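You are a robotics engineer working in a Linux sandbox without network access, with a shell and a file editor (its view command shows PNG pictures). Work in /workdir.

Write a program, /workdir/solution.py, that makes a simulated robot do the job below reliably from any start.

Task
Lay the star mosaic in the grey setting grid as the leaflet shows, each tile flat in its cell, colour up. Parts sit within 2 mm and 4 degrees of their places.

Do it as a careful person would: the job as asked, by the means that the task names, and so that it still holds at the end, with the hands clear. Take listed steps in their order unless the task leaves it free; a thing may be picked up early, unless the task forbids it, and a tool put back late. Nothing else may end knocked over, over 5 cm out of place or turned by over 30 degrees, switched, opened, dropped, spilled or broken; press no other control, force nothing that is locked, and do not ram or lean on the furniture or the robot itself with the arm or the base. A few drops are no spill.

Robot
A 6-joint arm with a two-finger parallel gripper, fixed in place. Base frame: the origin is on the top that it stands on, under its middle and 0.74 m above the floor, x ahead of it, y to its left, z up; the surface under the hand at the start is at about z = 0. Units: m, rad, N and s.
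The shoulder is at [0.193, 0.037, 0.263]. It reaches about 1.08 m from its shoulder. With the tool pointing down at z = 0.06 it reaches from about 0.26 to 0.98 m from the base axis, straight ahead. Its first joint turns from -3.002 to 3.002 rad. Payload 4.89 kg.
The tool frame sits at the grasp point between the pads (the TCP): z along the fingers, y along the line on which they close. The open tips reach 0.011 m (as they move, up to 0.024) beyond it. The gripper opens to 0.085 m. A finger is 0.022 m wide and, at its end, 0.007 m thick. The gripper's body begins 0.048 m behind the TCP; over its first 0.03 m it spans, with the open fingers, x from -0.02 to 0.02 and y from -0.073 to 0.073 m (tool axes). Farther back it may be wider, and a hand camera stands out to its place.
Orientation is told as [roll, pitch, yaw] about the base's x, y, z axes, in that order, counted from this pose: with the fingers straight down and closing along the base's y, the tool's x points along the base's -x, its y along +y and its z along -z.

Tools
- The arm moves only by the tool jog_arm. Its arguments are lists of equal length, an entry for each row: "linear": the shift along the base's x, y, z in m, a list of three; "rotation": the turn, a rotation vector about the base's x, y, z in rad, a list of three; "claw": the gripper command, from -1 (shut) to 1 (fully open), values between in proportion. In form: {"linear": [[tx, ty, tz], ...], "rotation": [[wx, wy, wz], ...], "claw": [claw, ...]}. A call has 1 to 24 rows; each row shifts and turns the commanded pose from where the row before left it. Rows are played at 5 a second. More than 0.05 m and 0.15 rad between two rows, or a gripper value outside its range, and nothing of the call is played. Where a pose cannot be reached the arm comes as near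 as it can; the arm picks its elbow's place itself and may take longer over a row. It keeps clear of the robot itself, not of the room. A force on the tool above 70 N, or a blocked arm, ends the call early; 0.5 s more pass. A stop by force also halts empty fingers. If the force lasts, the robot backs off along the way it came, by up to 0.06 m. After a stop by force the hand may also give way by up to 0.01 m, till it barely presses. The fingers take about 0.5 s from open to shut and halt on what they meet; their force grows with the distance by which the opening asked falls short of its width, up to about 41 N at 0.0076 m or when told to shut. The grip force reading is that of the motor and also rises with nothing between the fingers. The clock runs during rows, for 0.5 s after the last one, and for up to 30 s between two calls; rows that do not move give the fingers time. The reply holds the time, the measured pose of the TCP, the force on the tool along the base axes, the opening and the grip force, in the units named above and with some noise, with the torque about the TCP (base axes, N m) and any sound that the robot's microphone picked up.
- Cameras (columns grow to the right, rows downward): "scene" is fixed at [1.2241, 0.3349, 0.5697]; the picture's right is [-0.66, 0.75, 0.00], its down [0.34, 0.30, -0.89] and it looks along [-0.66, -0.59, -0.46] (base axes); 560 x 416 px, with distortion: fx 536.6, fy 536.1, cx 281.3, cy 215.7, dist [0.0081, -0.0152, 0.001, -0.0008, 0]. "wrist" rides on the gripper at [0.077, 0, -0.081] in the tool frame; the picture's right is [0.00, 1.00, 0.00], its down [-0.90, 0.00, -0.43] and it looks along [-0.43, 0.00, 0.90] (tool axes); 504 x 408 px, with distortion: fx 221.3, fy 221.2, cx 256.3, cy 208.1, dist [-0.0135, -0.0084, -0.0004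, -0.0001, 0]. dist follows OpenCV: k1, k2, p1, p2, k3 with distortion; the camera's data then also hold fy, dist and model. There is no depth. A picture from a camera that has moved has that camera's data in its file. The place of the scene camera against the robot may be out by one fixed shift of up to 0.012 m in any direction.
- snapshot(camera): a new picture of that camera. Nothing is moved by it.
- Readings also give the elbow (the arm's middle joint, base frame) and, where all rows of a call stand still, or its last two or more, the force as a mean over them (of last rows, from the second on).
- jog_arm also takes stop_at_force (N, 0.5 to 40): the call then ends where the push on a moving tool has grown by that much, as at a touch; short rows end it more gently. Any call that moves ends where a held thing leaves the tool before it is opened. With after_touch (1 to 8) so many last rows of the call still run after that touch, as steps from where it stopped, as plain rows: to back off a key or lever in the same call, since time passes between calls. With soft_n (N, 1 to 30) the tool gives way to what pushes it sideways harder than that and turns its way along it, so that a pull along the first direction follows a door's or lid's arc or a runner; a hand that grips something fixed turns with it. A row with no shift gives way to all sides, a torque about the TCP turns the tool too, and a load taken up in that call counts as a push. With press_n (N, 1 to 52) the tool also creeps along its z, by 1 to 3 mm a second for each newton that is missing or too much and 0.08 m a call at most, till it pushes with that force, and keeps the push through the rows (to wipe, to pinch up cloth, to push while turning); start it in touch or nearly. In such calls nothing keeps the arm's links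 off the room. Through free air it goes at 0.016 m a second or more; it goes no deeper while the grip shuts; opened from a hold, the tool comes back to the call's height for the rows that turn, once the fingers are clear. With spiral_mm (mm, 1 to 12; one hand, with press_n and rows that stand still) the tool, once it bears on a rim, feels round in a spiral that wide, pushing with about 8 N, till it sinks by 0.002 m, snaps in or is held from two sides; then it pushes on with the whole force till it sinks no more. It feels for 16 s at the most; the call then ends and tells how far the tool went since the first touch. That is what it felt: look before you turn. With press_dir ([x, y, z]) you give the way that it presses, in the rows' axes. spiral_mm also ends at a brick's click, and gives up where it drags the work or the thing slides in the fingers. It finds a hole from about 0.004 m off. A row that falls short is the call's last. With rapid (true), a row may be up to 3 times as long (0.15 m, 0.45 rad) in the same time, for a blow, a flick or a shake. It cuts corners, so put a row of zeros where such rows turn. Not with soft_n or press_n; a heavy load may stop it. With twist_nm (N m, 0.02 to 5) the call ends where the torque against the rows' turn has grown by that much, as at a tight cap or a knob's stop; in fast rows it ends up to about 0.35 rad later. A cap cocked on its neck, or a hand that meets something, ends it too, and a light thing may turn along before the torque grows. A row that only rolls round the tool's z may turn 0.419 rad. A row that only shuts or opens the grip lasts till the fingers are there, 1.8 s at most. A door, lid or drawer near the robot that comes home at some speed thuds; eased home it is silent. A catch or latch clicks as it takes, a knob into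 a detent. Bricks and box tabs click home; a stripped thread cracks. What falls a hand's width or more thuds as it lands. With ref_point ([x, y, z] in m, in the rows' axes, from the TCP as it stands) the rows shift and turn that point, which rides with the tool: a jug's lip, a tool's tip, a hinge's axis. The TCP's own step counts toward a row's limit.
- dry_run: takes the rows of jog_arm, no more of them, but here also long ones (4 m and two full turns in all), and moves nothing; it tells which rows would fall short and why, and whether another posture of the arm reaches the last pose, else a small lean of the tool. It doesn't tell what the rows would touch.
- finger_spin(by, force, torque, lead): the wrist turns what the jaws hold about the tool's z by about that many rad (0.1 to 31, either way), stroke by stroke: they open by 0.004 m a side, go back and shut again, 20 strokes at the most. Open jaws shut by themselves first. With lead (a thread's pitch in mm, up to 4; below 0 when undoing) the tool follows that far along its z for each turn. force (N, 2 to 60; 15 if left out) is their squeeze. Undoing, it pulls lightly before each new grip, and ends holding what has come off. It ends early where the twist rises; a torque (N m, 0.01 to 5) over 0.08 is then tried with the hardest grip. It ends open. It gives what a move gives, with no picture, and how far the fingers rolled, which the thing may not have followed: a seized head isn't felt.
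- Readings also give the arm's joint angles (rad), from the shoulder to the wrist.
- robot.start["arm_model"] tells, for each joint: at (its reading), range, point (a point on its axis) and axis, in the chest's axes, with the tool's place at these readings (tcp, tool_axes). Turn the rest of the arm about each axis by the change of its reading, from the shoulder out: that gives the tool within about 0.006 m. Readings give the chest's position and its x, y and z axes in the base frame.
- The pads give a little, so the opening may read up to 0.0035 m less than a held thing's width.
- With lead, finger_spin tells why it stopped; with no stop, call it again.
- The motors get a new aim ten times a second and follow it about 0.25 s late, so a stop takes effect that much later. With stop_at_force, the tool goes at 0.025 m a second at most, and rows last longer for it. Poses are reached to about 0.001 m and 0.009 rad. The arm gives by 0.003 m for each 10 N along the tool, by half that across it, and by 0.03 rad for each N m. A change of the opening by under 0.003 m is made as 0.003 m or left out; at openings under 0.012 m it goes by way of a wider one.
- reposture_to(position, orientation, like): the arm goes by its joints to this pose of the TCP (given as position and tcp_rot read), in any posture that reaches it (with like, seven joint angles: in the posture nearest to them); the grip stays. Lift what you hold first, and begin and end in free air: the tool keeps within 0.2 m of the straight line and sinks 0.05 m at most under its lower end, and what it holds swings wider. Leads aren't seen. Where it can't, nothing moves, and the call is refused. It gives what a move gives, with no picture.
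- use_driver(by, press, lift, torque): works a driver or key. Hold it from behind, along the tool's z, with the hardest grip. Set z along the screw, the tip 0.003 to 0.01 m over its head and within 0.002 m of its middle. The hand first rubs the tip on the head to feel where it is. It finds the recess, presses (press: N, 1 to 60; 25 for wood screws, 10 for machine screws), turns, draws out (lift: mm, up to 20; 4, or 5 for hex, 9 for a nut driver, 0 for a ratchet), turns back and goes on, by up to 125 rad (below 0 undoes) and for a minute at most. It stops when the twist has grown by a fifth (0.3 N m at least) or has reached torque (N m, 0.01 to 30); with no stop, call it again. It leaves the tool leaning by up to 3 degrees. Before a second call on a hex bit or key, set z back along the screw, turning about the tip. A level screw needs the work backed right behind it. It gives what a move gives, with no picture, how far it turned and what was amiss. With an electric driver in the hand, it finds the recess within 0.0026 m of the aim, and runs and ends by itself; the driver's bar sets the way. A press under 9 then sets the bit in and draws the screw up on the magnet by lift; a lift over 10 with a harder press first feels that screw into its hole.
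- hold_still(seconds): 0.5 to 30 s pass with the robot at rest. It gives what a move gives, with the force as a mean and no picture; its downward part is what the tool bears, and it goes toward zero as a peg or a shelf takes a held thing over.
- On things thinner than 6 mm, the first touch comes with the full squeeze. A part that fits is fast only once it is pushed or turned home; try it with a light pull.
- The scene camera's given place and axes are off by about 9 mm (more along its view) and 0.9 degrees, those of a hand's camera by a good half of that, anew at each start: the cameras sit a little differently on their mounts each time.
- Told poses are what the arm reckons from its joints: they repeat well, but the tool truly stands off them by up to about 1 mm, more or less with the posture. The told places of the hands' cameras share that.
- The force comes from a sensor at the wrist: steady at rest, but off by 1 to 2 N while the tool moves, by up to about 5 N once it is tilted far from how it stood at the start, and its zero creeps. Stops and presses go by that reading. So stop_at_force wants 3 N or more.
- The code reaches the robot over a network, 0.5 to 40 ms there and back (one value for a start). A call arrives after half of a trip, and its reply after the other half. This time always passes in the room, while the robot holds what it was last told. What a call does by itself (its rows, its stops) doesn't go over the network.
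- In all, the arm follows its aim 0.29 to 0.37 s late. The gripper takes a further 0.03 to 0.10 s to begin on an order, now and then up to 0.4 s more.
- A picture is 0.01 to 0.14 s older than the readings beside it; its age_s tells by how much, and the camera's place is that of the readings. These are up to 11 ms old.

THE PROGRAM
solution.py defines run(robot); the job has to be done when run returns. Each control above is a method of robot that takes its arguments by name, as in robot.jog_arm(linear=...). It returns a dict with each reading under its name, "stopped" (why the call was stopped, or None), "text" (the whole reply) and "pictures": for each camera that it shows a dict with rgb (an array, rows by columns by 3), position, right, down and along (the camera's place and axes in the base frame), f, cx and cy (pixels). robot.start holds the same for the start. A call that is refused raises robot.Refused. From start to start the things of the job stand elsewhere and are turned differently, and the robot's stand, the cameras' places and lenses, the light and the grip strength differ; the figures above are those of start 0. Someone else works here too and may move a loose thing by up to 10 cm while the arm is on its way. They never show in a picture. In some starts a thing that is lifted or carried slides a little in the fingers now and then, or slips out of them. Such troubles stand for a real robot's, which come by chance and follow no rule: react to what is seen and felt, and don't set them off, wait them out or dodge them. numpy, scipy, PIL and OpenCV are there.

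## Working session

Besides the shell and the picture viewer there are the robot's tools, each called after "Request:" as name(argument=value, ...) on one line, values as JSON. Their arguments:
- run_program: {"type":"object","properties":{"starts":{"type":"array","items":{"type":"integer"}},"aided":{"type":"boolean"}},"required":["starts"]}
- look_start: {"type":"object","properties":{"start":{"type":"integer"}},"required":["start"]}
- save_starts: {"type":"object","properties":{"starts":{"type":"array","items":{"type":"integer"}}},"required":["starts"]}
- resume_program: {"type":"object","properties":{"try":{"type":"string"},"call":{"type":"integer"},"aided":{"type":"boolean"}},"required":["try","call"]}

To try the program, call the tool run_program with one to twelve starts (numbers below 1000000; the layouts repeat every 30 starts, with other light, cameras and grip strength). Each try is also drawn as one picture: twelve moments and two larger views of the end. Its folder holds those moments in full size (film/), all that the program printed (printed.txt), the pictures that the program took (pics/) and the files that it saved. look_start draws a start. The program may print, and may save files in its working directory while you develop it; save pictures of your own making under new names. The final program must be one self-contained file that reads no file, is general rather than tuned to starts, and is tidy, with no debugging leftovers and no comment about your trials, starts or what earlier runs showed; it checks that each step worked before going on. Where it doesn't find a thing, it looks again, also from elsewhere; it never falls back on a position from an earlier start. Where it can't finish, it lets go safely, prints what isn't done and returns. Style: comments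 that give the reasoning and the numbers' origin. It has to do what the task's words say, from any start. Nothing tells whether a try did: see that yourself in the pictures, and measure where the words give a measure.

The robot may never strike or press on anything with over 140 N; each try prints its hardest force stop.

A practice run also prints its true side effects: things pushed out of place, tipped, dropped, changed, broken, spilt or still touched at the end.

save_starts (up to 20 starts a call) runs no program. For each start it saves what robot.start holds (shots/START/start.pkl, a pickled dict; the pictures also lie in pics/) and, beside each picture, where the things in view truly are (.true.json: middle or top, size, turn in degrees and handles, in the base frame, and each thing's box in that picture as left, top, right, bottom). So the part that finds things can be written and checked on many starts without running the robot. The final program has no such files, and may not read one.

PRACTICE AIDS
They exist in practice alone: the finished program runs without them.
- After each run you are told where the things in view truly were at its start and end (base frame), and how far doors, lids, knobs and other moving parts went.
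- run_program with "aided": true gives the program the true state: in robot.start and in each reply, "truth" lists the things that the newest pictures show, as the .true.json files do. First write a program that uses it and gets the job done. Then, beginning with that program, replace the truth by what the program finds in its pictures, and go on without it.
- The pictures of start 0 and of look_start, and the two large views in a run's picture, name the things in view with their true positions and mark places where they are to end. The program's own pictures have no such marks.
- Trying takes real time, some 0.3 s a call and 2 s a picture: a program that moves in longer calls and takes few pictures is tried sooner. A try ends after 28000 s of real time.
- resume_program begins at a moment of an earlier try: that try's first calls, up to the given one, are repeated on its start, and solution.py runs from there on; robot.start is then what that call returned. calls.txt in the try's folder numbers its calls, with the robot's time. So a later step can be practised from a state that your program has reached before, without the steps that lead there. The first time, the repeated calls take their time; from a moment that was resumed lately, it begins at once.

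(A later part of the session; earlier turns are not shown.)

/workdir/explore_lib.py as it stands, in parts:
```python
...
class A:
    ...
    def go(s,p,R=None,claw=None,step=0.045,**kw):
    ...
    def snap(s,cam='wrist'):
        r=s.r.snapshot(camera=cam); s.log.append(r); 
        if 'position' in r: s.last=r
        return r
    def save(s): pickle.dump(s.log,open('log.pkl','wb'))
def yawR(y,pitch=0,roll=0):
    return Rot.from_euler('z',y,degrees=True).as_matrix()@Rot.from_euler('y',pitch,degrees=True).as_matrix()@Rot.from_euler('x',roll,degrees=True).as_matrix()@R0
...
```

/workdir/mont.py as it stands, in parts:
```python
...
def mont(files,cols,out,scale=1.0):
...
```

View /workdir/v/a2.png

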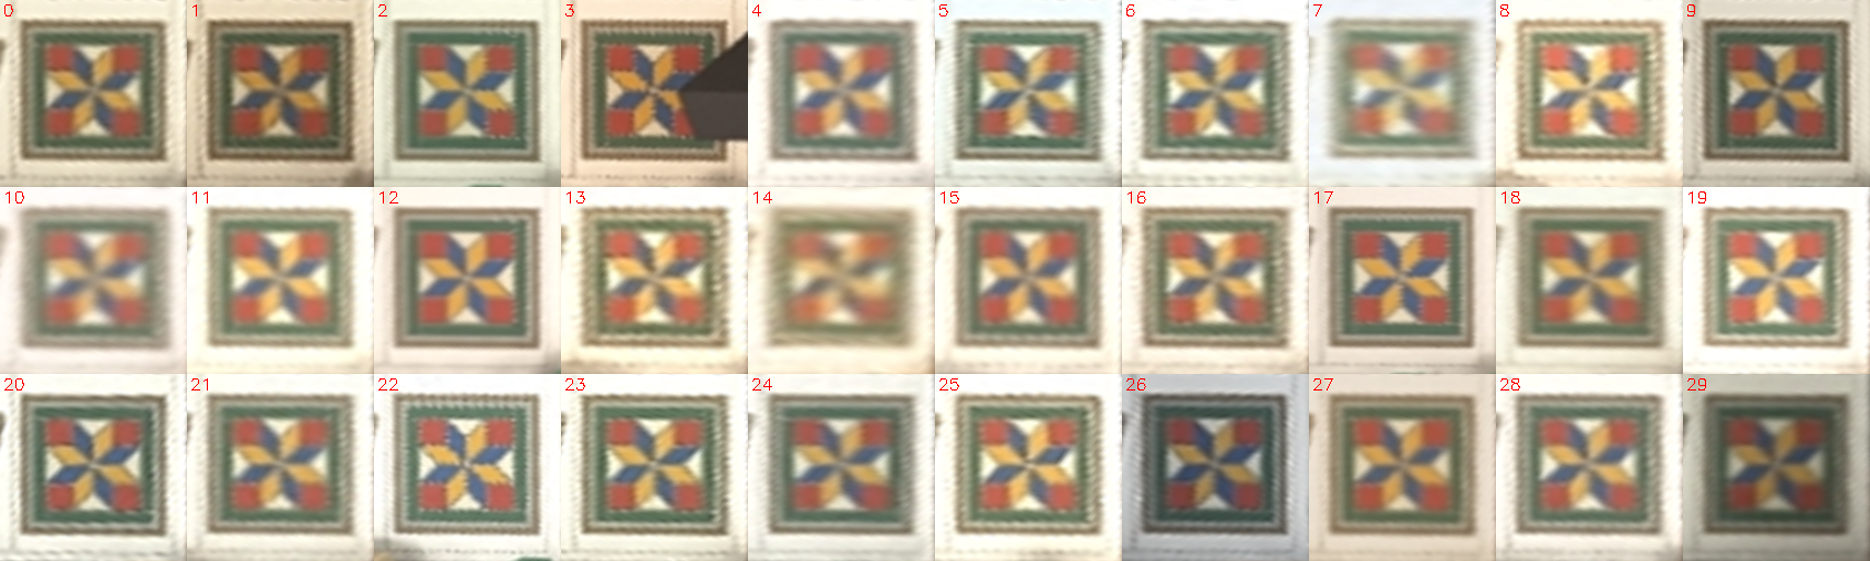

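```bash
cd /workdir; python3 - <<'E'
import pickle,cv2,numpy as np,re
from scipy.spatial.transform import Rotation as Rot
np.set_printoptions(precision=4,suppress=True,linewidth=150)
R0=np.diag([-1.,1,-1])
for s in range(30):
    d=pickle.load(open(f'shots/{s}/start.pkl','rb'))
    c=d['pictures']['wrist']; Rt=Rot.from_euler('xyz',d['tcp_rot']).as_matrix()@R0
    Rc=np.c_[c['right'],c['down'],c['along']]
    print(s,Rt.T@(c['position']-d['position']),Rt.T@c['along'],Rt.T@c['right'],c['f'],c['fy'],c['cx'],c['cy'],c['dist'][:2],c['rgb'].shape[:2],c['age_s'])
L=pickle.load(open('runs/003_start0/log.pkl','rb'))
G=[l for l in open('runs/003_start0/printed.txt') if l.startswith('go')]
idx=list(range(2,9))+list(range(10,19))+[20,21,22,24,25]
for l,i in zip(L,idx):
    g=G[i]; v=re.findall(r'\[([^\]]*)\]',g); p=np.array(eval(v[1])); e=eval(v[2])
    c=l['pictures']['wrist']; Rt=Rot.from_euler('xyz',e).as_matrix()@R0
    print(Rt.T@(c['position']-p),Rt.T@c['along'],Rt.T@c['right'],c['age_s'])
E
```

```text
0 [ 0.0775  0.001  -0.0801] [-0.4291  0.0002  0.9033] [-0.0001  1.     -0.0004] 221.3 221.2 256.3 208.1 [-0.0135 -0.0084] (408, 504) 0.051
1 [ 0.0761  0.0003 -0.0805] [-0.4295 -0.0015  0.9031] [-0.0005  1.      0.0014] 221.3 221.2 256.3 208.1 [-0.0135 -0.0084] (408, 504) 0.033
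2 [ 0.0771  0.0012 -0.0806] [-0.4295  0.0015  0.903 ] [ 0.001   1.     -0.0011] 221.3 221.2 256.3 208.1 [-0.0135 -0.0084] (408, 504) 0.029
3 [ 0.078  -0.0002 -0.0805] [-0.4307  0.0012  0.9025] [ 0.0008  1.     -0.001 ] 221.3 221.2 256.3 208.1 [-0.0135 -0.0084] (408, 504) 0.08
4 [ 0.0765  0.001  -0.0807] [-0.4314 -0.0007  0.9021] [-0.      1.      0.0008] 221.3 221.2 256.3 208.1 [-0.0135 -0.0084] (408, 504) 0.028
5 [ 0.0764 -0.0004 -0.0806] [-0.4308  0.0016  0.9025] [ 0.0016  1.     -0.0011] 221.3 221.2 256.3 208.1 [-0.0135 -0.0084] (408, 504) 0.047
6 [ 0.0762 -0.0007 -0.0804] [-0.4314 -0.0016  0.9022] [-0.0006  1.      0.0014] 221.3 221.2 256.3 208.1 [-0.0135 -0.0084] (408, 504) 0.05
7 [ 0.0763 -0.0008 -0.0804] [-0.431   0.0001  0.9024] [ 0.0002  1.     -0.0001] 221.3 221.2 256.3 208.1 [-0.0135 -0.0084] (408, 504) 0.045
8 [ 0.0766  0.0008 -0.0803] [-0.4311  0.0018  0.9023] [ 0.0012  1.     -0.0013] 221.3 221.2 256.3 208.1 [-0.0135 -0.0084] (408, 504) 0.09
9 [ 0.0773 -0.0002 -0.0807] [-0.4306 -0.0006  0.9025] [0.0014 1.     0.0014] 221.3 221.2 256.3 208.1 [-0.0135 -0.0084] (408, 504) 0.039
10 [ 0.0774 -0.0002 -0.0806] [-0.4283  0.0018  0.9037] [ 0.0001  1.     -0.0019] 221.3 221.2 256.3 208.1 [-0.0135 -0.0084] (408, 504) 0.031
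11 [ 0.0763 -0.0006 -0.0804] [-0.4291 -0.0001  0.9033] [0.0003 1.     0.0003] 221.3 221.2 256.3 208.1 [-0.0135 -0.0084] (408, 504) 0.037
12 [ 0.0765  0.0004 -0.0809] [-0.4292 -0.0006  0.9032] [-0.0014  1.      0.    ] 221.3 221.2 256.3 208.1 [-0.0135 -0.0084] (408, 504) 0.078
13 [ 0.0774  0.0004 -0.0809] [-0.4299  0.0001  0.9029] [-0.0004  1.     -0.0004] 221.3 221.2 256.3 208.1 [-0.0135 -0.0084] (408, 504) 0.021
14 [ 0.0774 -0.0009 -0.0805] [-0.4287  0.0008  0.9035] [ 0.0005  1.     -0.0007] 221.3 221.2 256.3 208.1 [-0.0135 -0.0084] (408, 504) 0.107
15 [ 0.0762 -0.0008 -0.0805] [-0.4283 -0.0001  0.9037] [-0.0001  1.      0.    ] 221.3 221.2 256.3 208.1 [-0.0135 -0.0084] (408, 504) 0.044
16 [ 0.0771  0.0006 -0.0806] [-0.4304  0.0008  0.9026] [ 0.0016  1.     -0.0001] 221.3 221.2 256.3 208.1 [-0.0135 -0.0084] (408, 504) 0.029
17 [ 0.0773  0.001  -0.0804] [-0.4317  0.0012  0.902 ] [-0.0005  1.     -0.0015] 221.3 221.2 256.3 208.1 [-0.0135 -0.0084] (408, 504) 0.032
18 [ 0.0757  0.0002 -0.0803] [-0.4308 -0.0004  0.9025] [-0.0001  1.      0.0004] 221.3 221.2 256.3 208.1 [-0.0135 -0.0084] (408, 504) 0.024
19 [ 0.0776 -0.0003 -0.0805] [-0.4296 -0.0007  0.903 ] [-0.0011  1.      0.0002] 221.3 221.2 256.3 208.1 [-0.0135 -0.0084] (408, 504) 0.128
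20 [ 0.0776 -0.0002 -0.0807] [-0.4312  0.0017  0.9022] [ 0.0007  1.     -0.0015] 221.3 221.2 256.3 208.1 [-0.0135 -0.0084] (408, 504) 0.031
21 [ 0.0779 -0.0003 -0.0806] [-0.4293  0.0008  0.9032] [-0.0006  1.     -0.0013] 221.3 221.2 256.3 208.1 [-0.0135 -0.0084] (408, 504) 0.082
22 [ 0.076   0.0001 -0.0805] [-0.4308 -0.0024  0.9024] [-0.0009  1.      0.0022] 221.3 221.2 256.3 208.1 [-0.0135 -0.0084] (408, 504) 0.051
23 [ 0.0762 -0.0001 -0.0808] [-0.4287  0.0004  0.9035] [0.0016 1.     0.0004] 221.3 221.2 256.3 208.1 [-0.0135 -0.0084] (408, 504) 0.03
24 [ 0.0779  0.     -0.0806] [-0.4309 -0.0022  0.9024] [0.     1.     0.0024] 221.3 221.2 256.3 208.1 [-0.0135 -0.0084] (408, 504) 0.098
25 [ 0.076  -0.0007 -0.0803] [-0.4308  0.0014  0.9024] [-0.0011  1.     -0.002 ] 221.3 221.2 256.3 208.1 [-0.0135 -0.0084] (408, 504) 0.079
26 [ 0.076   0.0004 -0.0805] [-0.4311  0.0001  0.9023] [-0.0019  1.     -0.0009] 221.3 221.2 256.3 208.1 [-0.0135 -0.0084] (408, 504) 0.04
27 [ 0.0771 -0.0009 -0.0805] [-0.429   0.0015  0.9033] [ 0.0014  1.     -0.001 ] 221.3 221.2 256.3 208.1 [-0.0135 -0.0084] (408, 504) 0.035
28 [ 0.078  -0.0007 -0.0804] [-0.4316  0.0014  0.9021] [ 0.0013  1.     -0.001 ] 221.3 221.2 256.3 208.1 [-0.0135 -0.0084] (408, 504) 0.041
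29 [ 0.0779  0.0002 -0.0808] [-0.4305  0.001   0.9025] [ 0.0009  1.     -0.0007] 221.3 221.2 256.3 208.1 [-0.0135 -0.0084] (408, 504) 0.094
[ 0.0785 -0.0009 -0.0805] [-0.4305 -0.0008  0.9026] [0.0012 1.     0.0015] 0.051
[ 0.0784 -0.001  -0.0808] [-0.43    0.0001  0.9028] [0.0007 1.     0.0003] 0.051
[ 0.0784 -0.0003 -0.0809] [-0.4297 -0.0007  0.9029] [-0.0002  1.      0.0007] 0.051
[ 0.0781 -0.0007 -0.0807] [-0.4304 -0.0011  0.9026] [0.001  1.     0.0018] 0.028
[ 0.078  -0.0007 -0.0806] [-0.4295 -0.0002  0.9031] [0.0006 1.     0.0006] 0.028
[ 0.078  -0.0006 -0.0806] [-0.4288 -0.0008  0.9034] [-0.      1.      0.0008] 0.028
[ 0.0782 -0.0002 -0.0809] [-0.4285 -0.0007  0.9035] [0.0003 1.     0.001 ] 0.038
[ 0.0772 -0.0008 -0.08  ] [-0.4292 -0.0009  0.9032] [-0.0014  1.      0.0003] 0.053
[ 0.0773 -0.0006 -0.0802] [-0.4289 -0.0011  0.9033] [0.     1.     0.0012] 0.053
[ 0.0772 -0.001  -0.0799] [-0.4302 -0.0001  0.9027] [0.0001 1.     0.0002] 0.028
[ 0.078  -0.0008 -0.0802] [-0.4295 -0.0006  0.903 ] [0.     1.     0.0007] 0.039
[ 0.0782  0.0003 -0.08  ] [-0.43   -0.      0.9027] [-0.0011  1.     -0.0006] 0.04
[ 0.0776  0.0007 -0.0804] [-0.429  -0.0004  0.9033] [0.0001 1.     0.0005] 0.028
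[ 0.0766  0.001  -0.0806] [-0.4293  0.001   0.9033] [-0.0001  1.     -0.0011] 0.05
[ 0.0774  0.0009 -0.0801] [-0.4288  0.0009  0.9034] [-0.0008  1.     -0.0014] 0.028
[ 0.0775  0.001  -0.08  ] [-0.4293  0.0014  0.9032] [ 0.0009  1.     -0.001 ] 0.027
[ 0.0774  0.001  -0.0803] [-0.4296 -0.0002  0.9029] [-0.0009  1.     -0.0002] 0.041
[ 0.0771  0.0013 -0.0804] [-0.429  -0.0006  0.9033] [-0.0012  1.      0.0002] 0.035
[ 0.0771  0.001  -0.0803] [-0.4287  0.0008  0.9035] [ 0.0008  1.     -0.0006] 0.021
[ 0.0777  0.0011 -0.0801] [-0.4291 -0.0004  0.9033] [-0.0013  1.     -0.0002] 0.024
[ 0.0775  0.001  -0.0802] [-0.4298 -0.0005  0.903 ] [-0.0011  1.      0.0001] 0.025
```

```bash
cd /workdir; cat > gfit.py <<'E'
import pickle,cv2,numpy as np,sys
from scipy.spatial.transform import Rotation as Rot
from scipy.optimize import least_squares
from scipy.ndimage import map_coordinates
np.set_printoptions(precision=4,suppress=True,linewidth=150)
def campose(c,m):
    R=np.c_[c['right'],c['down'],c['along']]; u,_,vt=np.linalg.svd(R); R=u@vt
    return R@Rot.from_rotvec(m[:3]).as_matrix(), c['position']+R@m[3:6]
def proj(c,R,p,X,I=np.zeros(6)):
    x=(X-p)@R; u=x[...,0]/x[...,2]; v=x[...,1]/x[...,2]; r2=u*u+v*v
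    k1,k2,p1,p2,k3=c['dist']; d=1+(k1+I[3])*r2+(k2+I[4])*r2*r2
    return np.stack([(c['f']+I[0])*(u*d+2*p1*u*v+p2*(r2+2*u*u))+c['cx']+I[1],(c['fy']+I[0]+I[5])*(v*d+p1*(r2+2*v*v)+2*p2*u*v)+c['cy']+I[2]],-1)
if __name__=='__main__':
  L=pickle.load(open('runs/003_start0/log.pkl','rb'))
  C=[l['pictures']['wrist'] for l in L]
  # manual: centre of the star, corners in several views
  from mont import mont
  out=[]
  for i in (9,12,15):
    c=C[i]; out.append(cv2.resize(c['rgb'][0:240,252:504,::-1],None,fx=3,fy=3,interpolation=cv2.INTER_CUBIC))
  out=[np.clip(255*(o/255.)**0.6,0,255).astype(np.uint8) for o in out]
  mont(out[1:],2,'v/a.png',1.25)
E
python3 gfit.py
```

```text
(no output)
```

View /workdir/v/a.png

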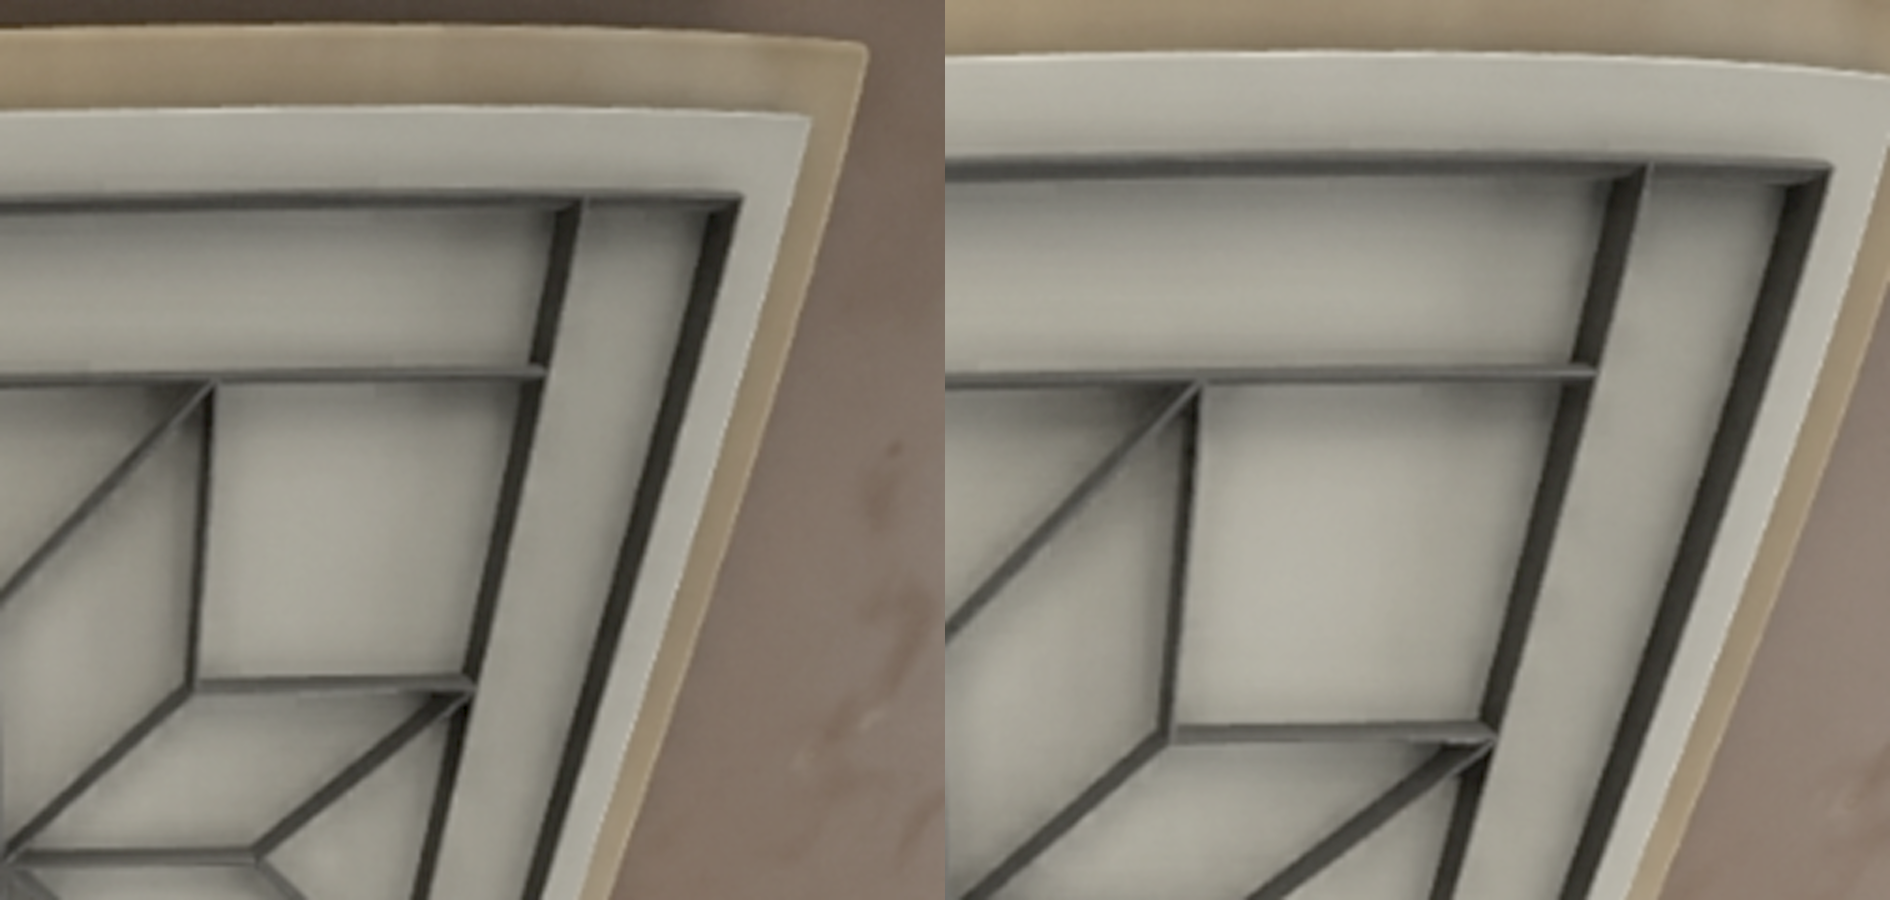

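```bash
cd /workdir; cat > gfit2.py <<'E'
from gfit import *
L=pickle.load(open('runs/003_start0/log.pkl','rb'))
C=[l['pictures']['wrist'] for l in L][7:16]
# params: mount6, grid x y yaw, dims, intr
names='a rb rt zf zt Fb Ft zF Fo Wo zW'.split()
d0=np.array([.046,.0009,.0003,.021,.029,.0987,.0995,.029,.11,.12,.018])
def ribs(a):
    h=a/2**.5; H=a+h; F=H+.021
    S=[((0,0),(a,0)),((0,0),(h,h)),((a,0),(H,h)),((a,0),(H,-h)),((h,h),(H,h)),((h,h),(h,H)),((H,-h),(H,h)),((H,h),(H,H)),((H,-H),(H,-h))]
    return np.array(S)
rot=[np.array([[np.cos(t),-np.sin(t)],[np.sin(t),np.cos(t)]]) for t in np.arange(4)*np.pi/2]
def pts(d):
    a,rb,rt,zf,zt,Fb,Ft,zF,Fo,Wo,zW=d
    A=[];B=[];N=[];K=[]
    def add(p,q,n,o1,z1,o2,z2,kind,m):
        t=np.linspace(.25,.75,m) if m<9 else np.linspace(.08,.92,m)
        P=p+t[:,None]*(q-p)
        for r in rot:
            A.append(np.c_[(P+n*o1)@r.T,np.full(m,z1)]);B.append(np.c_[(P+n*o2)@r.T,np.full(m,z2)]);N.append(np.tile(np.r_[r@n,0],(m,1)));K.extend([kind]*m)
    for p,q in ribs(a):
        e=(q-p)/np.linalg.norm(q-p); n=np.array([-e[1],e[0]])
        for s in (1,-1): add(p,q,s*n,rb,zf,rt,zt,0,6)
    x=np.array([1.,0]);p=np.array([0,-.075]);q=-p
    add(p,q,-x,-Fb,zf,-Ft,zF,1,16)
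    add(p,q,x,Ft,zF,Ft,zF,2,16)
    add(p*1.3,q*1.3,x,Fo,zF,Fo,zF,3,16)
    add(p*1.4,q*1.4,x,Wo,zW,Wo,zW,4,16)
    return np.vstack(A),np.vstack(B),np.vstack(N),np.array(K)
def model(x,c):
    A,B,N,K=pts(x[9:20]); Rg=Rot.from_euler('z',x[8]).as_matrix(); t=np.r_[x[6:8],0]
    R,p=campose(c,x[:6]); I=x[20:26]
    A=A@Rg.T+t;B=B@Rg.T+t;N=N@Rg.T;T=np.cross(N,[0,0,1])
    a=proj(c,R,p,A,I);b=proj(c,R,p,B,I)
    tt=proj(c,R,p,A+T*1e-3,I)-a; n=np.c_[-tt[:,1],tt[:,0]]; n/=np.linalg.norm(n,axis=1)[:,None]
    n*=np.sign(((proj(c,R,p,A+N*1e-3,I)-a)*n).sum(1))[:,None]
    top=((b-a)*n).sum(1)>0
    facing=((p-A)*N).sum(1)
    ok=np.where(K==2,facing<-.01,np.where(K==1,facing>0.01,np.where(K>=3,facing<-.01,True)))
    return np.where(top[:,None],b,a),n,K,ok,top
x=np.r_[np.zeros(6),.484,-.338,np.radians(1),d0,np.zeros(6)]
for it,rng in enumerate([10,8,6,4,3,2,2,1.5,1.5,1.5]):
    obs=[]
    for c in C:
        u,n,K,ok,top=model(x,c)
        g=c['rgb'].astype(float).mean(2); bl=c['rgb'][:,:,2].astype(float)
        s=np.arange(-rng-1,rng+1.01,.25); U=u[:,None]+s[None,:,None]*n[:,None]
        pr=np.where((K==3)[:,None],map_coordinates(bl,[U[...,1],U[...,0]],order=3),map_coordinates(g,[U[...,1],U[...,0]],order=3))
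        gr=(pr[:,4:]-pr[:,:-4])*np.where(K>=3,-1,1)[:,None]; s=s[2:-2]
        k=gr[:,1:-1].argmax(1)+1; r=np.arange(len(k)); y0,y1,y2=gr[r,k-1],gr[r,k],gr[r,k+1]
        off=s[k]+.25*.5*(y0-y2)/np.minimum(y0-2*y1+y2,-1e-6)
        ok&=(y1>8)&(y1>=y0)&(y1>=y2)&(u[:,0]>5)&(u[:,0]<498)&(u[:,1]>5)&(u[:,1]<240)
        obs.append((ok,u+off[:,None]*n,n))
    free=np.r_[0:9] if it<3 else np.r_[0:20] if len(sys.argv)<2 else np.r_[0:26]
    def res(y,det=False):
        z=x.copy(); z[free]=y; o=[]
        for c,(ok,m,n) in zip(C,obs):
            u,_,K,_,top=model(z,c); o.append((((m-u)*n).sum(1))[ok])
            if det: print(ok.sum(),np.round(np.median(abs(o[-1])),3),[np.round(np.median(o[-1][(K==k)[ok]]),2) for k in range(5)])
        return np.concatenate(o+[z[3:6]/.01*.1,[(z[13]-.029)/.001]])
    r=least_squares(res,x[free],loss='soft_l1',f_scale=max(.2,rng/8),x_scale='jac'); x[free]=r.x
res(r.x,True)
print('mount',x[:6],'grid',x[6:8],np.degrees(x[8])); print(dict(zip(names,np.round(x[9:20]*1000,2).tolist())),x[20:])
E
python3 gfit2.py; python3 gfit2.py I
```

```text
409 0.174 [np.float64(-0.06), np.float64(-0.06), np.float64(-0.29), np.float64(nan), np.float64(0.11)]
401 0.238 [np.float64(-0.06), np.float64(-0.06), np.float64(-0.17), np.float64(1.7), np.float64(-0.01)]
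405 0.243 [np.float64(-0.02), np.float64(0.17), np.float64(-0.18), np.float64(0.15), np.float64(-0.15)]
340 0.147 [np.float64(0.07), np.float64(-0.07), np.float64(0.11), np.float64(-0.0), np.float64(-0.14)]
305 0.219 [np.float64(0.05), np.float64(-0.01), np.float64(-0.43), np.float64(nan), np.float64(0.03)]
344 0.294 [np.float64(0.03), np.float64(-0.28), np.float64(0.63), np.float64(0.14), np.float64(0.08)]
323 0.263 [np.float64(-0.11), np.float64(-0.12), np.float64(0.08), np.float64(nan), np.float64(0.16)]
267 0.208 [np.float64(0.02), np.float64(0.15), np.float64(0.23), np.float64(-1.15), np.float64(0.19)]
270 0.233 [np.float64(0.04), np.float64(0.14), np.float64(0.24), np.float64(-1.35), np.float64(0.03)]
mount [-0.0093  0.0024 -0.0146  0.0023 -0.0046  0.0052] grid [ 0.483  -0.3374] 1.8484582917018368
{'a': 46.02, 'rb': 0.97, 'rt': 0.5, 'zf': 22.52, 'zt': 26.5, 'Fb': 98.61, 'Ft': 100.17, 'zF': 26.34, 'Fo': 112.1, 'Wo': 119.99, 'zW': 17.29} [0. 0. 0. 0. 0. 0.]
409 0.135 [np.float64(-0.05), np.float64(-0.02), np.float64(-0.24), np.float64(nan), np.float64(0.06)]
393 0.235 [np.float64(-0.08), np.float64(-0.07), np.float64(-0.16), np.float64(1.8), np.float64(-0.01)]
404 0.193 [np.float64(-0.02), np.float64(0.1), np.float64(-0.01), np.float64(0.21), np.float64(-0.04)]
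341 0.146 [np.float64(0.06), np.float64(-0.06), np.float64(0.12), np.float64(-0.04), np.float64(-0.21)]
305 0.212 [np.float64(0.04), np.float64(0.01), np.float64(-0.42), np.float64(nan), np.float64(-0.03)]
344 0.266 [np.float64(0.01), np.float64(-0.26), np.float64(0.65), np.float64(0.09), np.float64(0.1)]
322 0.248 [np.float64(-0.06), np.float64(-0.06), np.float64(0.08), np.float64(nan), np.float64(0.09)]
265 0.19 [np.float64(0.02), np.float64(0.19), np.float64(0.1), np.float64(-1.28), np.float64(0.08)]
270 0.218 [np.float64(0.05), np.float64(0.17), np.float64(0.18), np.float64(-1.46), np.float64(-0.09)]
mount [-0.0048 -0.0004 -0.0105  0.0022 -0.0049  0.0053] grid [ 0.483  -0.3375] 1.590005956549264
{'a': 46.18, 'rb': 0.97, 'rt': 0.54, 'zf': 22.58, 'zt': 26.49, 'Fb': 98.92, 'Ft': 100.49, 'zF': 26.4, 'Fo': 112.43, 'Wo': 120.34, 'zW': 17.45} [-1.125  -0.9987 -1.3523  0.0033 -0.0018  0.507 ]
numpy/_core/fromnumeric.py:3860: RuntimeWarning: Mean of empty slice.
  return _methods._mean(a, axis=axis, dtype=dtype,
numpy/_core/_methods.py:144: RuntimeWarning: invalid value encountered in scalar divide
  ret = ret.dtype.type(ret / rcount)
numpy/_core/fromnumeric.py:3860: RuntimeWarning: Mean of empty slice.
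  return _methods._mean(a, axis=axis, dtype=dtype,
numpy/_core/_methods.py:144: RuntimeWarning: invalid value encountered in scalar divide
  ret = ret.dtype.type(ret / rcount)
```

```bash
cd /workdir; cat explore_lib.py > solution.py; cat >> solution.py <<'E'
def rel(a,d,w=(0,0,0),n=1,tail=0,**kw):
    d=np.array(d,float); w=np.array(w,float)
    a.last=a.r.jog_arm(linear=[list(d/n)]*n+[[0,0,0]]*tail,rotation=[list(w/n)]*n+[[0,0,0]]*tail,claw=[a.claw]*(n+tail),**kw)
    l=a.last; print('rel',d*1000,w,l['position'],l['tcp_rot'],l['t'],l['wrist_force'],l['gripper_width'],l['stopped'])
def touch(a,xy,z0,claw,yaw=0):
    a.go([*xy,z0+.02],yawR(yaw),claw=claw); a.go([*xy,z0],yawR(yaw))
    rel(a,[0,0,-.024],n=12,stop_at_force=4)
    r=a.r.hold_still(seconds=.5); a.last=r; print('   TOUCH',xy,claw,r['position'],r['wrist_force'],r['gripper_width'])
    a.go([*xy,z0+.02],yawR(yaw))
def run(robot):
    a=A(robot); G=np.array([.484,-.338,0])
    a.go([0.3376,-0.3,0.3])
    rng=np.random.default_rng(0)
    for y,pi,ro,dx,dy,z in [(0,0,0,0,0,.2),(0,0,0,.06,0,.1),(0,0,0,-.06,0,.1),(0,0,0,0,.06,.08),(0,0,0,0,-.06,.08),(-45,0,0,0,0,.08),(-90,0,0,0,0,.08),(-135,0,0,0,0,.08),(-180,0,0,0,0,.08),(-135,20,0,0,0,.08),(-90,20,0,0,0,.1),(-90,-20,0,0,0,.08),(-90,0,20,0,0,.08),(-90,0,-20,0,0,.08),(-90,0,0,0.05,0.05,.06),(-90,0,0,-0.05,0.05,.06)]:
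        a.go(G+[dx,dy,z],yawR(y,pi,ro)); a.snap(); a.log[-1]['rd']=a.last
        a.last=robot.hold_still(seconds=.5); a.snap(); a.log[-1]['rd']=a.last
    a.go(G+[0,0,.08],yawR(0))
    for k in range(3): rel(a,[0,0,0])
    for k in range(8): rel(a,[.0003,0,0])
    for k in range(8): rel(a,[-.0003,0,0])
    for k in range(6): rel(a,[0,0,0],[0,0,.003])
    for k in range(3): rel(a,[0,0,-.01]); rel(a,[0,0,.01])
    touch(a,(.484+.0555,-.338+.0565),.06,-1)
    touch(a,(.484,-.338),.06,-1)
    touch(a,(.484,-.338+.106),.06,-1)
    for c in (-1,-.5,-.2,0.1,.4,1):
        touch(a,(.484,-.12),.035,c)
    a.go([.484,-.12,.1]); a.snap('scene')
    a.save()
E
```

```text
(no output)
```

Request:
run_program(starts=[0])

```text
start 0: the program ran to its end; ended at 135 s after 144 calls; force stops 0; side effects: none; picture: runs/004_start0/film.png
truly, at the start (base frame, m): mosaic setting grid middle [0.484, -0.338, 0.014], turned -179.0 degrees; diamond tile middle [0.686, -0.26, 0.017], turned 58.0 degrees; diamond tile middle [0.758, -0.48, 0.017], turned 177.0 degrees; diamond tile middle [0.822, -0.375, 0.017], turned -179.0 degrees; diamond tile middle [0.903, -0.395, 0.017], turned -90.0 degrees; diamond tile middle [0.694, -0.48, 0.017], turned -178.0 degrees; diamond tile middle [0.758, -0.375, 0.017], turned 177.0 degrees; diamond tile middle [0.839, -0.463, 0.017], turned 86.0 degrees; diamond tile middle [0.94, -0.332, 0.014], turned 91.0 degrees; triangle tile middle [0.788, -0.206, 0.008], turned 92.0 degrees; triangle tile middle [0.763, -0.274, 0.017], turned 177.0 degrees; triangle tile middle [0.694, -0.337, 0.017], turned 80.0 degrees; triangle tile middle [0.878, -0.208, 0.011], turned -3.0 degrees; square tile middle [0.103, -0.283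, 0.017], turned 50.0 degrees; square tile middle [0.177, -0.275, 0.017], turned 177.0 degrees; square tile middle [0.243, -0.275, 0.017], turned -179.0 degrees
truly, at the end (base frame, m): mosaic setting grid middle [0.484, -0.338, 0.014], turned -179.0 degrees; diamond tile middle [0.686, -0.26, 0.017], turned 58.0 degrees; diamond tile middle [0.758, -0.48, 0.017], turned 177.0 degrees; diamond tile middle [0.822, -0.375, 0.017], turned -179.0 degrees; diamond tile middle [0.903, -0.395, 0.017], turned -90.0 degrees; diamond tile middle [0.694, -0.48, 0.017], turned -178.0 degrees; diamond tile middle [0.758, -0.375, 0.017], turned 177.0 degrees; diamond tile middle [0.839, -0.463, 0.017], turned 86.0 degrees; diamond tile middle [0.94, -0.332, 0.014], turned 91.0 degrees; triangle tile middle [0.788, -0.206, 0.008], turned 92.0 degrees; triangle tile middle [0.763, -0.274, 0.017], turned 177.0 degrees; triangle tile middle [0.694, -0.337, 0.017], turned 80.0 degrees; triangle tile middle [0.878, -0.208, 0.011], turned -3.0 degrees; square tile middle [0.103, -0.283, 0.017], turned 50.0 degrees; square tile middle [0.243, -0.275, 0.017], turned -179.0 degrees; square tile middle [0.268, -0.208, 0.013], turned 164.0 degrees
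, -0.3] 0.0339 []
go [ 0.484 -0.12   0.035] [0.4837, -0.1198, 0.0357] [0.004, -0.002, 0.007] 108.8 [-0.4, 0.3, 0.5] 0.0339 []
rel [  0.   0. -24.] [0. 0. 0.] [0.4839, -0.1197, 0.0235] [0.002, -0.002, 0.007] 111.0 [0.2, 0.1, 1.5] 0.0339 stopped in row 8: the force on the tool changed by as much as was asked; the commanded pose now lies on the row's line, as far along as the tool got
   TOUCH (0.484, -0.12) -0.2 [0.4839, -0.1198, 0.0235] [0.1, 0.2, 1.3] 0.0339
go [ 0.484 -0.12   0.055] [0.4844, -0.1205, 0.0547] [-0.004, 0.004, -0.002] 112.9 [-0.6, 0.3, -0.2] 0.0339 []
go [ 0.484 -0.12   0.055] [0.4837, -0.1198, 0.0548] [0.002, -0.002, -0.002] 114.5 [0.1, 0.3, 0.4] 0.0468 []
go [ 0.484 -0.12   0.035] [0.4839, -0.1199, 0.0356] [0.004, -0.002, -0.002] 115.5 [-0.2, 0.5, 1.0] 0.0468 []
rel [  0.   0. -24.] [0. 0. 0.] [0.4839, -0.1198, 0.0216] [0.002, -0.002, -0.002] 117.8 [-0.4, 0.3, 0.9] 0.0468 stopped in row 9: the force on the tool changed by as much as was asked; the commanded pose now lies on the row's line, as far along as the tool got
   TOUCH (0.484, -0.12) 0.1 [0.4839, -0.1198, 0.0216] [-0.1, 0.2, 0.7] 0.0468
go [ 0.484 -0.12   0.055] [0.4839, -0.12, 0.055] [-0.006, 0.002, -0.002] 119.7 [-0.5, 1.0, -0.4] 0.0468 []
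go [ 0.484 -0.12   0.055] [0.4839, -0.1201, 0.0551] [0.0, -0.006, 0.007] 121.3 [-0.8, 1.1, -0.1] 0.0601 []
go [ 0.484 -0.12   0.035] [0.4841, -0.12, 0.035] [0.007, 0.002, -0.002] 122.2 [-0.7, 0.4, 0.9] 0.0601 []
rel [  0.   0. -24.] [0. 0. 0.] [0.4838, -0.1201, 0.0191] [0.0, 0.007, -0.002] 124.8 [0.2, 0.4, 1.5] 0.0601 stopped in row 10: the force on the tool changed by as much as was asked; the commanded pose now lies on the row's line, as far along as the tool got
   TOUCH (0.484, -0.12) 0.4 [0.4838, -0.1201, 0.0192] [0.1, 0.5, 0.8] 0.0601
go [ 0.484 -0.12   0.055] [0.4837, -0.1198, 0.0548] [0.0, -0.005, -0.001] 126.7 [-0.4, 0.0, -0.6] 0.0601 []
go [ 0.484 -0.12   0.055] [0.4846, -0.1208, 0.055] [0.0, 0.002, -0.002] 128.3 [-0.2, -0.2, -0.1] 0.0846 []
go [ 0.484 -0.12   0.035] [0.4832, -0.1191, 0.0357] [0.0, 0.002, -0.002] 129.3 [0.0, 0.3, 0.3] 0.0846 []
rel [  0.   0. -24.] [0. 0. 0.] [0.4841, -0.1201, 0.0114] [0.0, 0.002, -0.002] 132.4 [0.5, 0.6, 0.7] 0.0846 None
   TOUCH (0.484, -0.12) 1 [0.4841, -0.1201, 0.0114] [0.4, 0.6, 0.6] 0.0846
go [ 0.484 -0.12   0.055] [0.4834, -0.1191, 0.0548] [0.0, 0.0, 0.005] 134.3 [0.0, 0.7, -0.1] 0.0846 []
go [ 0.484 -0.12   0.1  ] [0.4841, -0.1198, 0.1] [-0.002, -0.002, 0.004] 135.4 [0.4, 1.0, -0.4] 0.0846 []
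```

```bash
cd /workdir; grep -E "^rel|TOUCH" runs/004_start0/printed.txt | cut -c1-135 | head -42; cat > gfit3.py <<'E'
import sys
src=open('gfit2.py').read()
src=src.replace("runs/003_start0/log.pkl","runs/004_start0/log.pkl").replace("[7:16]","[:32]").replace("[(z[13]-.029)/.001]","[]").replace("[np.round(np.median(o[-1][(K==k)[ok]]),2) for k in range(5)]","''").replace("if det:","if 0:").replace("np.r_[0:9] if it<3","np.r_[0:9] if it<2").replace("[.046,.0009,.0003,.021,.029,.0987,.0995,.029,.11,.12,.018]","[.046,.00097,.0005,.025,.029,.0986,.1002,.029,.112,.12,.02]").replace("x=np.r_[np.zeros(6)","x=np.r_[-.009,.002,-.01,.0023,-.0046,.003")
exec(src)
# per-view pose correction (camera shift in base frame, rotation in base frame)
for i,(c,(ok,m,n)) in enumerate(zip(C,obs)):
    def f(y):
        c2=dict(c); Q=Rot.from_rotvec(y[:3]).as_matrix(); g=np.r_[x[6:8],.03]
        for k in('right','down','along'): c2[k]=Q@c[k]
        c2['position']=g+Q@(c['position']-g)+y[3:]
        return ((m-model(x,c2)[0])*n).sum(1)[ok]
    r=least_squares(f,np.zeros(6),loss='soft_l1',f_scale=.2,x_scale='jac')
    print(i,ok.sum(),np.round(np.median(abs(f(np.zeros(6)))),2),np.round(np.median(abs(r.fun)),2),np.round(r.x*1000,2))
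E
python3 gfit3.py I 2>&1 | head -2;python3 gfit3.py
```

```text
rel [0. 0. 0.] [0. 0. 0.] [0.4834, -0.338, 0.0796] [-0.002, 0.005, -0.001] 48.5 [-0.5, 0.9, 0.0] 0.085 None
rel [0. 0. 0.] [0. 0. 0.] [0.4834, -0.338, 0.0796] [-0.002, 0.005, -0.001] 49.4 [-0.3, 0.7, 0.4] 0.085 None
rel [0. 0. 0.] [0. 0. 0.] [0.4834, -0.338, 0.0796] [-0.002, 0.005, -0.001] 50.3 [-0.4, 0.8, 0.2] 0.085 None
rel [0.3 0.  0. ] [0. 0. 0.] [0.4834, -0.338, 0.0795] [-0.002, 0.005, -0.001] 51.2 [-0.2, 0.9, 0.2] 0.085 None
rel [0.3 0.  0. ] [0. 0. 0.] [0.4834, -0.338, 0.0796] [-0.002, 0.005, -0.001] 52.1 [-0.2, 0.9, 0.3] 0.085 None
rel [0.3 0.  0. ] [0. 0. 0.] [0.484, -0.3387, 0.0795] [-0.002, 0.005, -0.001] 53.0 [-0.4, 0.8, 0.4] 0.085 None
rel [0.3 0.  0. ] [0. 0. 0.] [0.4847, -0.338, 0.0795] [-0.002, 0.005, -0.001] 54.0 [-0.3, 0.8, 0.4] 0.085 None
rel [0.3 0.  0. ] [0. 0. 0.] [0.4847, -0.338, 0.0795] [-0.002, 0.005, -0.001] 54.9 [-0.5, 0.8, 0.3] 0.085 None
rel [0.3 0.  0. ] [0. 0. 0.] [0.4847, -0.338, 0.0795] [-0.002, 0.005, -0.001] 55.8 [-0.6, 0.9, 0.4] 0.085 None
rel [0.3 0.  0. ] [0. 0. 0.] [0.4847, -0.338, 0.0795] [-0.002, 0.005, -0.001] 56.7 [-0.4, 1.0, 0.3] 0.085 None
rel [0.3 0.  0. ] [0. 0. 0.] [0.486, -0.3377, 0.0791] [-0.002, 0.005, 0.0] 57.6 [-0.6, 1.0, 0.2] 0.085 None
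rel [-0.3  0.   0. ] [0. 0. 0.] [0.4858, -0.3379, 0.0792] [-0.002, 0.005, -0.001] 58.5 [-0.4, 1.1, 0.4] 0.085 None
rel [-0.3  0.   0. ] [0. 0. 0.] [0.4858, -0.3379, 0.0792] [-0.002, 0.005, -0.001] 59.4 [-0.6, 1.1, 0.4] 0.085 None
rel [-0.3  0.   0. ] [0. 0. 0.] [0.485, -0.3388, 0.0793] [-0.002, 0.005, -0.001] 60.3 [-0.4, 1.1, 0.2] 0.085 None
rel [-0.3  0.   0. ] [0. 0. 0.] [0.4843, -0.3379, 0.0793] [-0.002, 0.005, -0.001] 61.2 [-0.1, 0.7, 0.4] 0.085 None
rel [-0.3  0.   0. ] [0. 0. 0.] [0.4843, -0.3379, 0.0793] [-0.002, 0.005, -0.001] 62.1 [-0.2, 0.6, 0.3] 0.085 None
rel [-0.3  0.   0. ] [0. 0. 0.] [0.4843, -0.3379, 0.0793] [-0.002, 0.005, -0.001] 63.1 [-0.2, 0.6, 0.6] 0.085 None
rel [-0.3  0.   0. ] [0. 0. 0.] [0.4843, -0.3379, 0.0793] [-0.002, 0.005, -0.001] 64.0 [-0.2, 0.5, 0.3] 0.085 None
rel [-0.3  0.   0. ] [0. 0. 0.] [0.4833, -0.3388, 0.0793] [-0.002, 0.005, -0.001] 64.9 [-0.1, 0.4, 0.5] 0.085 None
rel [0. 0. 0.] [0.    0.    0.003] [0.4828, -0.3381, 0.0793] [-0.002, 0.005, 0.007] 65.8 [0.0, 0.6, 0.3] 0.085 None
rel [0. 0. 0.] [0.    0.    0.003] [0.4828, -0.338, 0.0793] [-0.002, 0.005, 0.007] 66.7 [0.1, 0.8, 0.3] 0.085 None
rel [0. 0. 0.] [0.    0.    0.003] [0.4828, -0.338, 0.0793] [-0.002, 0.005, 0.007] 67.6 [0.0, 0.5, 0.3] 0.085 None
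rel [0. 0. 0.] [0.    0.    0.003] [0.4828, -0.338, 0.0793] [-0.002, 0.005, 0.015] 68.5 [-0.1, 0.8, 0.1] 0.085 None
rel [0. 0. 0.] [0.    0.    0.003] [0.4828, -0.338, 0.0793] [-0.002, 0.005, 0.015] 69.4 [0.0, 0.8, 0.2] 0.085 None
rel [0. 0. 0.] [0.    0.    0.003] [0.4827, -0.338, 0.0793] [-0.002, 0.005, 0.015] 70.3 [0.1, 0.4, 0.2] 0.085 None
rel [  0.   0. -10.] [0. 0. 0.] [0.4827, -0.3379, 0.0697] [-0.002, 0.005, 0.015] 71.3 [-0.5, 0.4, 0.4] 0.085 None
rel [ 0.  0. 10.] [0. 0. 0.] [0.4828, -0.3381, 0.0797] [-0.002, 0.005, 0.015] 72.2 [-0.2, 0.4, -0.2] 0.085 None
rel [  0.   0. -10.] [0. 0. 0.] [0.483, -0.3381, 0.0695] [-0.002, 0.005, 0.015] 73.1 [0.0, 0.7, 0.9] 0.085 None
rel [ 0.  0. 10.] [0. 0. 0.] [0.4825, -0.338, 0.0796] [-0.002, 0.005, 0.015] 74.0 [-0.1, 0.6, 0.7] 0.085 None
rel [  0.   0. -10.] [0. 0. 0.] [0.4828, -0.3382, 0.0693] [-0.002, 0.005, 0.015] 74.9 [-0.2, 0.3, 1.2] 0.085 None
rel [ 0.  0. 10.] [0. 0. 0.] [0.4827, -0.338, 0.0793] [-0.002, 0.005, 0.015] 75.8 [-0.3, 0.7, 0.1] 0.085 None
rel [  0.   0. -24.] [0. 0. 0.] [0.5402, -0.2817, 0.0482] [0.005, 0.0, -0.002] 80.2 [0.3, 0.2, 1.3] 0.0 stopped in row 9: the force on 
   TOUCH (0.5395, -0.28150000000000003) -1 [0.5402, -0.2817, 0.0482] [0.1, 0.5, 1.0] 0.0
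rel [  0.   0. -24.] [0. 0. 0.] [0.4841, -0.3384, 0.0525] [-0.002, 0.005, -0.002] 85.9 [0.0, 0.4, 1.4] 0.0 stopped in row 7: the force 
   TOUCH (0.484, -0.338) -1 [0.4841, -0.3384, 0.0525] [-0.2, 0.4, 1.2] 0.0
rel [  0.   0. -24.] [0. 0. 0.] [0.4845, -0.2315, 0.0488] [0.0, -0.002, 0.0] 92.2 [-0.4, 0.7, 0.5] 0.0 stopped in row 8: the force on t
   TOUCH (0.484, -0.23200000000000004) -1 [0.4846, -0.2315, 0.0491] [-0.2, 0.4, 0.8] 0.0
rel [  0.   0. -24.] [0. 0. 0.] [0.4842, -0.12, 0.0239] [0.004, -0.004, -0.002] 98.5 [0.4, 0.1, 1.1] 0.0 stopped in row 8: the force on
   TOUCH (0.484, -0.12) -1 [0.4841, -0.1199, 0.0239] [0.3, 0.2, 0.8] 0.0
rel [  0.   0. -24.] [0. 0. 0.] [0.4843, -0.1206, 0.0241] [0.004, 0.0, 0.007] 105.0 [0.2, 0.4, 0.8] 0.0207 stopped in row 8: the force 
   TOUCH (0.484, -0.12) -0.5 [0.4843, -0.1206, 0.0241] [0.3, 0.6, 0.4] 0.0207
rel [  0.   0. -24.] [0. 0. 0.] [0.4839, -0.1197, 0.0235] [0.002, -0.002, 0.007] 111.0 [0.2, 0.1, 1.5] 0.0339 stopped in row 8: the for
Traceback (most recent call last):
  File "/workdir/gfit3.py", line 4, in <module>Traceback (most recent call last):
  File "/workdir/gfit3.py", line 4, in <module>
    exec(src)
    ~~~~^^^^^
  File "<string>", line 3, in <module>
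KeyError: 'wrist'
```

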